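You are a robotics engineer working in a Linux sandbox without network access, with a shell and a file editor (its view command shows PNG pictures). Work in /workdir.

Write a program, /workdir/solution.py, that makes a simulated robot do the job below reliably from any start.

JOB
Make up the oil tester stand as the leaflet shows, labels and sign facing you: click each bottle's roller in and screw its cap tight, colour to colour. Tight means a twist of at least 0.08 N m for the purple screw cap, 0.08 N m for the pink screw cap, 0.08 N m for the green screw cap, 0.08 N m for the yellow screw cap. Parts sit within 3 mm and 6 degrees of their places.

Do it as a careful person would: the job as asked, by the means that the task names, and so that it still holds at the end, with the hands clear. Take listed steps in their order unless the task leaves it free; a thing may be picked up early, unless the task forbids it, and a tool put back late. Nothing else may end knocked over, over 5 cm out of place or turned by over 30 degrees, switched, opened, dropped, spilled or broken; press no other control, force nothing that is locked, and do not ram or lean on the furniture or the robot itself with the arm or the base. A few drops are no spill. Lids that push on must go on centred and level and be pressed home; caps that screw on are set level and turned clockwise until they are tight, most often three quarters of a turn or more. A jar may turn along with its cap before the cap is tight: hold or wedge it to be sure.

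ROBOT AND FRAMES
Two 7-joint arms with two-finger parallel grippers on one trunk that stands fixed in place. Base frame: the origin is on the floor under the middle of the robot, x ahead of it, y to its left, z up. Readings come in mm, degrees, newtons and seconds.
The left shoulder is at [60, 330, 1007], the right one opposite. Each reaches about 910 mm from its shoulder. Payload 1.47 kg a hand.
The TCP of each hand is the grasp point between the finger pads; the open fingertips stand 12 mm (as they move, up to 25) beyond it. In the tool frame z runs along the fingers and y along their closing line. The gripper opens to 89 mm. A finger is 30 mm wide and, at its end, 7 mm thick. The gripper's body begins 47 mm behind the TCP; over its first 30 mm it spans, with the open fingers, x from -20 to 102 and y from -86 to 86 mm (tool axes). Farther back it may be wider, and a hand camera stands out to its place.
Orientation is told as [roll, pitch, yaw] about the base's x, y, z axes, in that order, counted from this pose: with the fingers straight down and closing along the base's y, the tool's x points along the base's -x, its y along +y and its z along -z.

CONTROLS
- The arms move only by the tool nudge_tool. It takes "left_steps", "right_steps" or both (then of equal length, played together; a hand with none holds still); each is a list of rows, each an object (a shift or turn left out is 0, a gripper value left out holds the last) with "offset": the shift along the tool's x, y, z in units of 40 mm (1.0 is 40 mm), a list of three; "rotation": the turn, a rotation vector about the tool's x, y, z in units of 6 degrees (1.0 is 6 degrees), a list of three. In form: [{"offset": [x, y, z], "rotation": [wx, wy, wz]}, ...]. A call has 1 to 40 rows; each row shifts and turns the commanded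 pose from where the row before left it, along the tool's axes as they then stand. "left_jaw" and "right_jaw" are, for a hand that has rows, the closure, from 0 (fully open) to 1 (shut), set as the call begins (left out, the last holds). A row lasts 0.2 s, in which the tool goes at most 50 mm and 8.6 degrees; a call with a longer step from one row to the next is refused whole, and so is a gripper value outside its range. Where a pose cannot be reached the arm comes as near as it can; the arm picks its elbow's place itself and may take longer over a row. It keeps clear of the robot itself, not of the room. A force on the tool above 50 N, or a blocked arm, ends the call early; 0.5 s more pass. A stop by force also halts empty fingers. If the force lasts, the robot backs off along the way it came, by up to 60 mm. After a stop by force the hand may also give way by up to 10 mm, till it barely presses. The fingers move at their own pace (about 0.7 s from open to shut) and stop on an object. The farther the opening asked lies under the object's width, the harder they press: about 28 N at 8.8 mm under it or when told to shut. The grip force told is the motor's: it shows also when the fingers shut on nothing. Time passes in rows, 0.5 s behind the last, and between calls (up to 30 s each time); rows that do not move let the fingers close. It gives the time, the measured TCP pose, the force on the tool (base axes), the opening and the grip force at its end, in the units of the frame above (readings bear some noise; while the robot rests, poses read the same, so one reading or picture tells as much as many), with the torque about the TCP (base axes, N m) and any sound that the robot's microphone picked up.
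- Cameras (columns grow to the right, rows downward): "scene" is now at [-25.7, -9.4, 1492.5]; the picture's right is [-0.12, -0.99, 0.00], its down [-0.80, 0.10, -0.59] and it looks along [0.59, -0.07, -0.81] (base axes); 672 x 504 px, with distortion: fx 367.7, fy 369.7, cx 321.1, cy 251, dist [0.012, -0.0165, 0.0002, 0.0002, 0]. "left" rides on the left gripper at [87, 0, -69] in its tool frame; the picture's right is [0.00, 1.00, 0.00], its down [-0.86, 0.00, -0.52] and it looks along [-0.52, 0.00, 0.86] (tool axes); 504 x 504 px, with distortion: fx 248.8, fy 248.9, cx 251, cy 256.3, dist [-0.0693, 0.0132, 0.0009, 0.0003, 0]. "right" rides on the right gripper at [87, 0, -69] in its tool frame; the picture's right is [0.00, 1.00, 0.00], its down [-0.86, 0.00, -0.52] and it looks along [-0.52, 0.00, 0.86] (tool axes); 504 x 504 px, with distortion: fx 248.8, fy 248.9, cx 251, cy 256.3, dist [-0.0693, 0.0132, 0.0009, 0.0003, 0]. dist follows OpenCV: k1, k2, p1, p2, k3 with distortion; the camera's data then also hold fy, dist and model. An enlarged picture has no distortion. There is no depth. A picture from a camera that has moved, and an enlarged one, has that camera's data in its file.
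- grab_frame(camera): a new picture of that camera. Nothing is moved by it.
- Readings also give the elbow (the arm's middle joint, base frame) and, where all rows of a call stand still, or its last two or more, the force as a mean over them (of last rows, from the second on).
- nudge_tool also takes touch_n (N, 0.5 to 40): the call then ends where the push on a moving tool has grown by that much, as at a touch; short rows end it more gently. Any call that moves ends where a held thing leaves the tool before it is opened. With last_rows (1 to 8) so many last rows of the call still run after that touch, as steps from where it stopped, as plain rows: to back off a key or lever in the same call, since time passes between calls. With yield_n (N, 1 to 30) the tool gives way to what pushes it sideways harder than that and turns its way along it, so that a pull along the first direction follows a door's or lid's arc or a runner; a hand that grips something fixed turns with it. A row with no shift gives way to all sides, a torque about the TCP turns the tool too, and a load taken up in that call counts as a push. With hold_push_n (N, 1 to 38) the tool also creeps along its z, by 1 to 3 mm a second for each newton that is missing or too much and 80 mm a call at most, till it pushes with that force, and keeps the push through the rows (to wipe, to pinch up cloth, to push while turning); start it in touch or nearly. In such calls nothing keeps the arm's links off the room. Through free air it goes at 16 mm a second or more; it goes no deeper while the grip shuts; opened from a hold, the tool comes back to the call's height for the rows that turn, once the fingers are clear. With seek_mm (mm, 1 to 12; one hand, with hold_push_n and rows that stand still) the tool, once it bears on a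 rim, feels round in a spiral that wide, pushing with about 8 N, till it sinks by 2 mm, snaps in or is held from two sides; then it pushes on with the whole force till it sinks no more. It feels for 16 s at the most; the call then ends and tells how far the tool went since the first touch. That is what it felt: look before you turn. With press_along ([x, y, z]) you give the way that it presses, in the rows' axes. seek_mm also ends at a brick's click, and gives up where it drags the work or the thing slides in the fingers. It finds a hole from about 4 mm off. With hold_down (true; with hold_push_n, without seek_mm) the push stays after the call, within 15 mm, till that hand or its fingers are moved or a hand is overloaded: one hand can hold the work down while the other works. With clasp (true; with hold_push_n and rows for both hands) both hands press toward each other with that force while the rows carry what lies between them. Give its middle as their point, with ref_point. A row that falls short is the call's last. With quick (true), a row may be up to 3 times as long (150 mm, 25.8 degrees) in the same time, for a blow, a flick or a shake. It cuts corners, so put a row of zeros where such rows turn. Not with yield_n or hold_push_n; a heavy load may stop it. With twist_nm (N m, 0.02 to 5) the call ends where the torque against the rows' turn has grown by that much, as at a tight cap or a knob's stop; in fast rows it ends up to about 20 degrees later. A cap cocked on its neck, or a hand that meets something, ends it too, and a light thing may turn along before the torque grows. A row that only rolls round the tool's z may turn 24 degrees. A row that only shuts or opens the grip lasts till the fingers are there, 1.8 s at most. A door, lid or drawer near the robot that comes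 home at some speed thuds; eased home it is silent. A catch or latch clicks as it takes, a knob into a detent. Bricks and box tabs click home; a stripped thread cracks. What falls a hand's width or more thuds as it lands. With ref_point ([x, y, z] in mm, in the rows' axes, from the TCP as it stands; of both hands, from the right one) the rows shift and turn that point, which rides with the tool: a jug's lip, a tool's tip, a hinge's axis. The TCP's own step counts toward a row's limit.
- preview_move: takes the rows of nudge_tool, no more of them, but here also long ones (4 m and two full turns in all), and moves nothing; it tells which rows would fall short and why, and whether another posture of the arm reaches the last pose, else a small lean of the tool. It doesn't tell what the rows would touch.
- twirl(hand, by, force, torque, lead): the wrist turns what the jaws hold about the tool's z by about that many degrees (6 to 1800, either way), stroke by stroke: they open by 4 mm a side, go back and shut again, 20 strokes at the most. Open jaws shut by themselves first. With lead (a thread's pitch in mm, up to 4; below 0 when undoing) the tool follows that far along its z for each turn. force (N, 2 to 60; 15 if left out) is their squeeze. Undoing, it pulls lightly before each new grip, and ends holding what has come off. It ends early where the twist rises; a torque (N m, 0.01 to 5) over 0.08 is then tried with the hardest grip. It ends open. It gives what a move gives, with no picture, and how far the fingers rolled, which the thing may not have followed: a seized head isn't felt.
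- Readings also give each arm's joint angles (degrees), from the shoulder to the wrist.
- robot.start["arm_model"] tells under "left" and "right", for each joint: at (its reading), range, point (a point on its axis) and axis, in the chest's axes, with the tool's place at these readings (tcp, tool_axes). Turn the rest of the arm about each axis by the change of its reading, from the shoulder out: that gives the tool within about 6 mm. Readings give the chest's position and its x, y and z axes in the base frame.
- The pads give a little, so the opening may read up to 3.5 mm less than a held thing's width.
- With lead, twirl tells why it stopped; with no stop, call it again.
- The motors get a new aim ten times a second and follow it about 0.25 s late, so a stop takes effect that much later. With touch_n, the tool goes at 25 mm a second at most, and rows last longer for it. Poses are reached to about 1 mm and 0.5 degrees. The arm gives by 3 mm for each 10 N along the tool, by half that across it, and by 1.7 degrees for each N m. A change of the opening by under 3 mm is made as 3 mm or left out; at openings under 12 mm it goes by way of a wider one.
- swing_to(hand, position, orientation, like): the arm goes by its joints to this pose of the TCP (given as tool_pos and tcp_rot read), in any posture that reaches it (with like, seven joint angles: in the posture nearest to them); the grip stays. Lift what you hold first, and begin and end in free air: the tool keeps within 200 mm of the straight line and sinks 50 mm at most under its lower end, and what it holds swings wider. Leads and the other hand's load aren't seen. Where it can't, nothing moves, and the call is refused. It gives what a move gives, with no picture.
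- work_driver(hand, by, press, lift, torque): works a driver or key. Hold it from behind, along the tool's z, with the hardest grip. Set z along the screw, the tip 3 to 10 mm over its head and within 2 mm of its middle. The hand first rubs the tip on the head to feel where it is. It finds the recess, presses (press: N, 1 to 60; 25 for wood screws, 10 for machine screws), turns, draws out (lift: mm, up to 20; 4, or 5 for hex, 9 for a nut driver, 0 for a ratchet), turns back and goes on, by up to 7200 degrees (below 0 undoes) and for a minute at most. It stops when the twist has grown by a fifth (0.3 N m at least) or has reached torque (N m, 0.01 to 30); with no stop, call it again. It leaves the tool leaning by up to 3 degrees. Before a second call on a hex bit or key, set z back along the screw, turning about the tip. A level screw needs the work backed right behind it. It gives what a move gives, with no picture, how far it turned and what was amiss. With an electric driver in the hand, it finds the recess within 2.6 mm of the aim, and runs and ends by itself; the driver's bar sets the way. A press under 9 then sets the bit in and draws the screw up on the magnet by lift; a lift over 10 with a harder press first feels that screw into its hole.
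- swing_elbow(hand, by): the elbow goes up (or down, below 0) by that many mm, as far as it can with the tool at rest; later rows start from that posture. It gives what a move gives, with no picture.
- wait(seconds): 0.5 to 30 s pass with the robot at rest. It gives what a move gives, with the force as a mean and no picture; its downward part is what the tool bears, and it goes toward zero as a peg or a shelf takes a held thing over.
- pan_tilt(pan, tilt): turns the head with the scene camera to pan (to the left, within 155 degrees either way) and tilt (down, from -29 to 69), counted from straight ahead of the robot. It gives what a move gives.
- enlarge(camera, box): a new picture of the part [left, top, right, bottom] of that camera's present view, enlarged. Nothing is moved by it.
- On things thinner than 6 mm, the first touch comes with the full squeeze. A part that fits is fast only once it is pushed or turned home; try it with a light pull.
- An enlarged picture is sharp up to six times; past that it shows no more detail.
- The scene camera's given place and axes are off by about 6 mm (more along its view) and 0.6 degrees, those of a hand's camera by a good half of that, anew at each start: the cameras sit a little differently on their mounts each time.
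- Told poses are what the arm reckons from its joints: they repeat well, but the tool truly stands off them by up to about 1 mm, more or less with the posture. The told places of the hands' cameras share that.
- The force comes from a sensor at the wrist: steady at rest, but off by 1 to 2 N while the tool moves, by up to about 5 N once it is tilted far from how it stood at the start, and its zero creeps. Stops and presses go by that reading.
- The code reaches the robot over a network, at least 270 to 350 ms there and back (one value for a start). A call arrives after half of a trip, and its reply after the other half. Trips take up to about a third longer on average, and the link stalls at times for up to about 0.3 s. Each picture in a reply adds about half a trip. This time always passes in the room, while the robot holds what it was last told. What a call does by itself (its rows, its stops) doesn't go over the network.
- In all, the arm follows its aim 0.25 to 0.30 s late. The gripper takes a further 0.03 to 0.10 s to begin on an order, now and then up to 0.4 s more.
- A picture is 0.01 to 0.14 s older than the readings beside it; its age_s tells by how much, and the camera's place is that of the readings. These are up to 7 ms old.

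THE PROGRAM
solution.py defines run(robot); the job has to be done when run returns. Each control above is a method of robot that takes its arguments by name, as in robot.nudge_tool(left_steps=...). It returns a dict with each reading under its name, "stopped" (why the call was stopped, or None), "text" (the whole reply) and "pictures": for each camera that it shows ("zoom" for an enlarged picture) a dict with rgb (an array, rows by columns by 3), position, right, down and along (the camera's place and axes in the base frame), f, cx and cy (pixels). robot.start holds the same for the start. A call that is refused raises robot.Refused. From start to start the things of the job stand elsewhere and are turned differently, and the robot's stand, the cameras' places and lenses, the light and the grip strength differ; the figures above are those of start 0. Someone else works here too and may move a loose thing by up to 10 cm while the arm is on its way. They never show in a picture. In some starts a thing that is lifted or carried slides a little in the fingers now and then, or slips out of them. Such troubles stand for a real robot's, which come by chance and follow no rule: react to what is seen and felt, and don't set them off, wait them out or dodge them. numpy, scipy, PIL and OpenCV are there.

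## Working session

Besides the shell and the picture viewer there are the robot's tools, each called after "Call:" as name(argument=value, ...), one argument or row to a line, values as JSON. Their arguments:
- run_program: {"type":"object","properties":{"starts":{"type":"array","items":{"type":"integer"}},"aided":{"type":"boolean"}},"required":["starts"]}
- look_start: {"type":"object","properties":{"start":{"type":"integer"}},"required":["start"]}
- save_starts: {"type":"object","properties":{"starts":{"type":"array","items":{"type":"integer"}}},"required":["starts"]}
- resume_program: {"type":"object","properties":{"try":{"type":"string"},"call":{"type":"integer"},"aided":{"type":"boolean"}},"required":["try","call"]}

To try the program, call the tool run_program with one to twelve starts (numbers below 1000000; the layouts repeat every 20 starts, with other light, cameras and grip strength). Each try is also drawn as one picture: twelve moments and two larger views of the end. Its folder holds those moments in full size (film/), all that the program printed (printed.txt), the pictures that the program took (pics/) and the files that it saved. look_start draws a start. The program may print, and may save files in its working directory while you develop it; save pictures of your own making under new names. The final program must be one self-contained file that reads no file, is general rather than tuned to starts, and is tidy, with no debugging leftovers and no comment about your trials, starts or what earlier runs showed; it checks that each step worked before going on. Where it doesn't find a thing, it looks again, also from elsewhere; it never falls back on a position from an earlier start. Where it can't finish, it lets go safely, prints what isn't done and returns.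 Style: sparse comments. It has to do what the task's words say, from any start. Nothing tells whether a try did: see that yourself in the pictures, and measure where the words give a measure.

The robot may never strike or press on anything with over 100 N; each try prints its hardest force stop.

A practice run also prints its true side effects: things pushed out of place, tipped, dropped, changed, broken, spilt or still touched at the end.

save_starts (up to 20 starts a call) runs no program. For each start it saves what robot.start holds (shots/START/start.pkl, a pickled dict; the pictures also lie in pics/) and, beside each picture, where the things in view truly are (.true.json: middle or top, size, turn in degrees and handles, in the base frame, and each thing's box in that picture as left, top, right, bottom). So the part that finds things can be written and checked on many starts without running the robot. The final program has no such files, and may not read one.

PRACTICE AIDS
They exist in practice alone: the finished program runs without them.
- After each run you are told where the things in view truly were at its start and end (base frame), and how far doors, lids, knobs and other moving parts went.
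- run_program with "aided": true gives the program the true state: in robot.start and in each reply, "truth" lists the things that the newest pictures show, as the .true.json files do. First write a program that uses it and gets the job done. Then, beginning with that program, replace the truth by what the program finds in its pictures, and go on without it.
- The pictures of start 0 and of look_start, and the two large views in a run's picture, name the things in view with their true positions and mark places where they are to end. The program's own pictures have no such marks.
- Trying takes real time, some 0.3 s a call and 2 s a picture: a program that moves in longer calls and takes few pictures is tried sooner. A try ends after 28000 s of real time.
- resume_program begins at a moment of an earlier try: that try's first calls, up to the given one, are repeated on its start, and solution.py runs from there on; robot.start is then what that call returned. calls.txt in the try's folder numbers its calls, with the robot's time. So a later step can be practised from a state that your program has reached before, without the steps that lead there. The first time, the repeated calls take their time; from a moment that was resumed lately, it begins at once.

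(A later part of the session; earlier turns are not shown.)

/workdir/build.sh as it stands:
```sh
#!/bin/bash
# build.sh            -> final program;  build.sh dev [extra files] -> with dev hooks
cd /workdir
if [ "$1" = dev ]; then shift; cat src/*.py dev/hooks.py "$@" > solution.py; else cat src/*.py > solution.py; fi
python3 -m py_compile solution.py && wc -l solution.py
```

```bash
cd /workdir; sed -n 400,760p src/6_job.py
```

```text
    def check_hold(self, arm, part):
        """Follow a standing part that has slid in the fingers; true if it has."""
        view = arm.look(arm.reached, 35)
        view.eye = arm.mount @ arm.correction
        before, seen = self.held, follow_slide(view, part, self.held, arm.ref, -UP @ arm.tool.R)
        if not seen:
            raise Setback("it doesn't sit right in the fingers")
        self.held = seen
        return norm(seen.p - before.p) > 3

    def let_go(self, arm, opening):
        arm.set_width(opening)
        self.held = None

    def set_down(self, arm, part, goal, opening):
        """Lower the carried part by touch to about this pose and leave it there."""
        point, angles = self.aim(arm, goal)
        self.travel(arm, point + 24 * UP, angles, part, step=25)
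        arm.settle(point + 24 * UP)
        arm.lower(45, 3, 3)
        self.let_go(arm, opening)
        self.delivered.discard(part)
        self.loose[part] = goal
        arm.rise(60)

    def rearrange(self, part):
        """Bring a part, or else a neighbour that is in its way, to where it is easier to grip."""
        middles = {other: pose(other.kind.middle * UP) for other, pose in self.loose.items()}
        for other in sorted(middles, key=lambda p: norm(middles[p] - middles[part])):
            if other.kind in LYING_GRIPS and norm(middles[other] - middles[part]) < 130:
                pose = self.loose[part] if other == part else self.locate(other)
                plans = self.plans_aside if is_upright(pose) else self.plans_for_fallen
                plan = self.choose(other, plans(other, pose))
                if plan:
                    plan = self.take(other, plan)
                    self.set_down(plan.arm, other, plan.tools(self.origin)[1] @ self.held, plan.opening)
                    return
        self.misses[part] += 1
        raise Setback("it lies where it can't be gripped")

    def seat(self, arm, part, goal, lead_in, touch, step):
        """Lower the carried part along its axis till it rests at the goal, trying beside it if it stops high."""
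        axis, height = goal.R[:, 2], lead_in + 6
        self.delivered.add(part)
        self.loose.pop(part, None)
        for dx, dy in ((0, 0), (0, 0), *ring(1.3, 0, 6)[:, :2], *ring(2.8, 0, 8)[:, :2]):
            point, angles = self.aim(arm, goal.shifted((dx, dy, 0)))
            start = point + height * axis
            arm.move((raised(start, arm.point[2]), angles), (start, None), step=10)
            arm.settle(start)
            if not arm.lower(height + touch + 14, step, touch, axis):
                raise Setback("it found no seat")
            height = (arm.reached - point) @ axis + 1.5
            if height < 4.5:
                return
            arm.push((arm.point + 1.5 * axis, None))
            # A cap may have caught the thread, and then would lift its bottle.
            if part.kind is CAP and height < 12:
                continue
            if part.kind is not SIGN and self.check_hold(arm, part):
                arm.rise(lead_in, step=5)
                height = lead_in + 6
        if part.kind is CAP:
            self.held = None
        else:
            arm.rise(lead_in, step=5)
        raise Setback("it won't go in")

    # ------------------------------------------------------------ the steps

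    def fit(self, part):
        """Take a bottle, roller, cap or the holder to its place."""
        if part in self.delivered and self.resume(part):
            return
        pose = self.locate(part)
        plan = self.choose(part, self.plans_to_stand(part, pose)) if is_upright(pose) else None
        if not plan:
            self.rearrange(part)
            raise Setback("there is no room to grip it or set it in")
        plan = self.take(part, plan)
        arm, grip = plan.arm, GRIPS[part.kind]
        goal = plan.tools(self.origin)[1] @ self.held
        proud = {ROLLER: 1.2, CAP: 6}.get(part.kind, 0) * UP
        arm.rise(16, step=6)

        hover = goal.p + proud + (grip.lead_in + grip.height + max(28, 1.1 * part.kind.middle)) * UP
        back = max(32, norm(arm.under_camera(hover, plan.place) - hover))
        self.travel(arm, hover - back * heading(plan.place[0]), plan.place, part, step=25)
        self.check_hold(arm, part)
        foot = self.sight_place(arm, part)
        self.seat(arm, part, Pose(foot + proud, goal.R), grip.lead_in, grip.touch, 1.5 if part.kind is ROLLER else 2.5)
        self.secure(arm, part)
        seen = self.inspect(arm, part, Pose(foot, goal.R), plan.place)
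        if not seen or self.faces_away(part, seen):
            raise Setback("it isn't in its place")

    def resume(self, part):
        """Finish a part that an earlier attempt left or lost at its place; false if it must be fetched anew."""
        self.loose[part] = pose = self.stand @ Pose(place_on_stand(part))
        plan = self.choose(part, [replace(plan, pick=plan.place) for plan in self.plans_to_stand(part, pose)])
        seen = plan and self.inspect(plan.arm, part, pose, plan.place)
        if seen and self.faces_away(part, seen):
            self.forget(part)
            self.loose[part] = seen
            self.rearrange(part)
            return False
        if seen and part.kind in (ROLLER, CAP) and part not in self.secured:
            self.take(part, plan)
            self.held = None
            self.secure(plan.arm, part)
        del self.loose[part]
        if not seen:
            self.forget(part)
        return bool(seen)

    def forget(self, part):
        for record in (self.delivered, self.secured, self.placed):
            record.discard(part)
        self.turned[part] = 0

    def sight_place(self, arm, part):
        """Where the part's foot is to end, measured from the hand's present pose."""
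        foot = self.stand(place_on_stand(part))
        if part.kind in (BOTTLE, HOLDER):
            stand, share = fit_stand(arm.look(np.r_[foot[:2], self.stand.p[2]], 110), self.stand, 1, self.filled)
            if share < 0.35:
                raise Setback("the stand has moved")
            return np.r_[stand(place_on_stand(part))[:2], foot[2]]
        bottle, pose = BOTTLES[part.colour], self.stand @ Pose(SOCKET[part.colour])
        view = arm.look(pose(60 * UP), 35)
        pose = fit_standing(view, BOTTLE, pose, 5)
        if not pose:
            self.placed.discard(bottle)
            raise Setback("its bottle has moved")
        return np.r_[pose.p[:2], foot[2]]

    def secure(self, arm, part):
        if part.kind is ROLLER:
            self.click(arm)
        if part.kind is CAP:
            self.screw(arm, part)
        self.secured.add(part)
        self.let_go(arm, 28 if part.kind is ROLLER else GRIPS[part.kind].opening - 2)

    def click(self, arm):
        """Press a roller home; the arm gives, so the aim goes well past it and comes back."""
        contact = arm.point
        for force in (18, 22, 26):
            if "snap" not in arm.heard:
                arm.push((contact - (force + 7) * UP - 3 * heading(arm.angles[0]), None), step=1.5, touch_n=force)
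                arm.push((contact - UP, None), step=5, rest=1)
        if "snap" not in arm.heard:
            raise Setback("it didn't click")

    def screw(self, arm, part):
        """Turn a cap in strokes till it stands a firm twist twice running."""
        point, (yaw, tilt, _) = arm.point, arm.angles
        sweep, held_firm = 2 * stroke(tilt), False
        # The arm gives outward as it presses down, which would shove the stand.
        press = -2.5 * UP - 0.8 * heading(bearing(point - arm.shoulder))
        self.held = None
        while self.turned[part] < 1300:
            arm.push((point + press, None), step=1)
            end = point + press - sweep / 120 * UP, (yaw - sweep, tilt)
            stopped = self.turned[part] > 600 or held_firm or arm.push(end, swing=6, twist_nm=0.08)
            stopped = stopped and arm.push(end, swing=1.5, twist_nm=0.18)
            gained = yaw - arm.angles[0]
            self.turned[part] += gained
            if stopped and held_firm and gained < 20:
                if self.turned[part] < 500:
                    break
                return
            held_firm = stopped
            point = point - gained / 120 * UP * (self.turned[part] < 760)
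            arm.push((point, None), rest=1)
            # A sideways load tells that the hand turns off the cap's axis.
            load = arm.force
            arm.set_width(32)
            point = point + np.clip(0.3 * (load - arm.force), -1, 1) * (1, 1, 0)
            arm.push((point, (yaw, tilt)), swing=8)
            arm.set_width(0)
        raise Setback("it doesn't screw down")

    def inspect(self, arm, part, pose, angles):
        """The part's pose as seen from above, or None if it isn't in its place."""
        self.use(arm, GRIPS[part.kind].ref)
        over = np.r_[pose.p[:2], self.stand.p[2] + 126]
        if arm.point[2] < over[2] - 5:
            arm.rise(over[2] - arm.point[2])
        self.travel(arm, arm.under_camera(over, angles), angles, width=70)
        seen = pinpoint(arm.look(pose(part.kind.middle * UP), 50), part, pose)
        if not seen or norm(seen.p - pose.p) > 3.5:
            return None
        return self.find_label(part, seen) if part.kind is BOTTLE else seen

    def faces_away(self, part, pose):
        return part.kind is BOTTLE and abs(wrap(pose.yaw - self.stand.yaw)) > 45

    def face_sign(self, arm, guesses):
        """The sign's pose from a picture taken in front of it."""
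        self.use(arm, arm.mount.p)
        self.travel(arm, guesses[0]((-170, 0, 270)), (guesses[0].yaw, 60), width=FULL_WIDTH)
        view = arm.look(guesses[0](75 * UP), 85)
        return fit_sign(view, guesses)

    def put_up_sign(self, part):
        if part not in self.delivered:
            pose = self.locate(part)
            if norm((pose.p - self.stand(SLOT))[:2]) > 20:
                arm, helper = self.arms_by_side(pose.p)
                self.take_sign(arm, part, pose)
                self.slot_sign(arm, helper, part)
        self.straighten_sign(part)

    def take_sign(self, arm, part, pose):
        if abs(wrap(pose.yaw - self.stand.yaw)) > 30:
            raise Setback("it doesn't stand where it can be gripped")
        pose = self.face_sign(arm, [pose @ Pose(R=turn("y", tip)) for tip in (0, -2, 2, -4, 4)])
        if not pose:
            raise Setback("it has moved")
        # It stands too far off to be gripped upright, so the fingers tip it toward the robot as they close.
        self.use(arm, (0, 0, 25))
        for bank in (4, 5, 6, 7):
            leaning = Pose(pose((0.4 * bank, 0, 0)), turn("ZY", (pose.yaw, -bank)))
            point, angles = leaning((0, -15 * arm.side, 97)), (pose.yaw - 90 * arm.side, 35, bank * arm.side)
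            tool = Pose(point - lean(*angles) @ arm.ref, lean(*angles))
            if arm.can_work_at(tool):
                break
        axis = leaning.R[:, 2]
        self.travel(arm, point + 45 * axis, angles, part, width=2 * norm(pose(125 * UP) - leaning(125 * UP)) + 20)
        arm.settle(point + 45 * axis)
        if arm.lower(45, 5, 6, axis):
            raise Setback("the fingers met something")
        self.close_on(arm, part, leaning, tool)
        arm.push((arm.point + 25 * axis, None), step=3)
        arm.push((arm.point + (-30, 0, 35), None), step=15)

    def slot_sign(self, arm, helper, part):
        goal = self.stand @ Pose(SLOT + (0.7, 0, 0), turn("y", -5))
        for distance in (140, 170, 110, 200):
            try:
                arm.ref = vec(0, 0, 25)
                self.travel(arm, *self.aim(arm, goal.shifted(48 * UP)), part, step=25)
                self.check_sign_hold(arm, helper, distance)
                arm.ref = self.held.p
                self.seat(arm, part, goal, 16, 3, 2)
                break
            except Setback:
                if distance == 200 or arm.width < 1:
                    raise
        self.let_go(arm, 20)
        arm.rise(55)

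    def check_sign_hold(self, arm, helper, distance):
        """Measure the carried sign against the stand with the other hand's camera."""
        helper.ref = np.zeros(3)
        lookout = self.stand((-177, -distance * arm.side, 131)), (self.stand.yaw + 35 * arm.side, 55)
        try:
            helper.move(lookout, width=FULL_WIDTH)
            view = helper.look(self.stand(SLOT + 100 * UP), 135)
        finally:
            helper.park()
        stand, share = fit_stand(view, self.stand, 1, self.filled)
        stand = stand if share > 0.3 else self.stand
        expected = stand @ self.stand.inverse() @ arm.tool @ self.held
        pivot = Pose(expected.inverse()(arm.reached))
        guesses = [expected.shifted(-drop * UP) @ pivot @ Pose(R=turn("x", roll)) @ pivot.inverse()
                   for drop, roll in product(range(0, 19, 3), steps(20, 2))]
        seen = fit_sign(view, guesses, carried=True)
        if not seen:
            raise Setback("it doesn't sit right in the fingers")
        self.held = arm.tool.inverse() @ self.stand @ stand.inverse() @ seen

    def straighten_sign(self, part):
        """The slot has play: grip the sign by its near end and set it upright till it stays so."""
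        upright, bank = self.stand @ Pose(SLOT), 1.1
        arm = self.arms_by_side(upright.p)[0]
        for allowed in (1.7, 1.7, 1.9, 2.1, 2.2, 2.3):
            pose = self.face_sign(arm, [upright @ Pose(R=turn("y", tip)) for tip in (0, -2, 2, -4, 4, -5.5, 5.5)])
            if not pose:
                self.forget(part)
                raise Setback("it isn't in its slot")
            tip = np.degrees(pose.R[:, 2] @ upright.R[:, 0])
            if abs(tip) < allowed:
                return
            bank += 0.4 if tip > 0 else -0.2
            self.use(arm, (0, 0, 25))
            point = upright((-120 * np.radians(bank), 47 * arm.side, 120))
            self.travel(arm, point + 35 * UP, (self.stand.yaw - 90 * arm.side, 55, bank * arm.side), part, width=34)
            arm.settle(point + 35 * UP)
            if arm.lower(35, 5, 6):
                raise Setback("the fingers met something")
            arm.set_width(0)
            arm.push((arm.point + 4 * UP, None), (arm.point + (-2.5, 0, 4), None), step=1)
            arm.lower(12, 1, 3)
            arm.set_width(24)
            arm.rise(50)
        raise Setback("it leans in its slot")

    # ------------------------------------------------------------ the whole

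    def back_out(self):
        """Put back what is still held, open the hand and draw it clear."""
        for arm in self.arms:
            if not arm.parked:
                with suppress(Setback):
                    if self.held and arm.width > 1.0:
                        self.set_down(arm, self.carried, self.origin, arm.width + 14)
                with suppress(Setback):
                    self.let_go(arm, arm.width + 12 if arm.width < 40 else arm.width)
                    arm.park()

    def is_due(self, part):
        before = {ROLLER: BOTTLES, CAP: ROLLERS}.get(part.kind)
        return part not in self.placed and (not before or {before[part.colour], BOTTLES[part.colour]} <= self.delivered)

    def attempt(self, part):
        for arm in self.arms:
            arm.heard = ""
        if part.kind is SIGN:
            self.put_up_sign(part)
        else:
            self.fit(part)
        self.placed.add(part)

    def run(self):
        for last_try in (False, False, True):
            try:
                self.prepare()
                break
            except Setback as setback:
                self.back_out()
                self.loose.clear()
                if last_try:
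                    print(f"Nothing is done: {setback}.")
                    return
        attempts, setbacks = Counter(), {}
        while part := next((p for p in LEAFLET_ORDER if self.is_due(p) and attempts[p] < ATTEMPTS), None):
            attempts[part] += 1
            try:
                self.attempt(part)
            except Setback as setback:
                setbacks[part] = setback
                attempts[part] += 4 * isinstance(setback, Collision)
                self.back_out()
        self.back_out()
        for part in LEAFLET_ORDER:
            if part not in self.placed:
                print(f"Not done: the {part}; {setbacks.get(part, 'it could not be begun')}.")


def run(robot):
    Job(robot).run()
```

```bash
cd /workdir; ./build.sh; awk 'length>120' src/*.py; grep -n -i "truth\|open(\|debug\|pickle" solution.py; cp solution.py /tmp/solution_060.py; rm -rf /tmp/src_060; cp -r src /tmp/src_060; ls dev
```

```text
1615 solution.py
base.py
c1.py
c2.py
c3.py
c4.py
c5.py
c6.py
cal.pkl
cal2.pkl
creep.py
e1.py
e2.py
e3.py
e4.py
e5.py
e6.py
e7.py
e8.py
e8h.py
e9.py
edit.py
ev.py
fing.pkl
h2.py
hist.py
hooks.py
kin.py
lib.py
m1.py
mc.py
mkres.py
rs.py
s1.py
s10.py
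s11.py
s12.py
s2.py
s3.py
s4.py
s5.py
s6.py
s7.py
s8.py
s9.py
sab.py
sab2.py
src_034
t1.py
t10.py
t2.py
t3.py
t4.py
t5.py
t6.py
t7.py
t8.py
t9.py
u1.py
u2.py
u3.py
u4.py
u5.py
v1.py
v2.py
v3.py
v4.py
v5.py
vis0.py
w1.py
w2.py
w3.py
w4.py
w5.py
w6.py
w7.py
w8.py
w9.py
x1.py
x2.py
x3.py
x4.py
x5.py
x6.py
x7.py
x8.py
y1.py
y2.py
y3.py
y4.py
y5.py
y6.py
y7.py
y8.py
z1.py
z2.py
z3.py
z4.py
```

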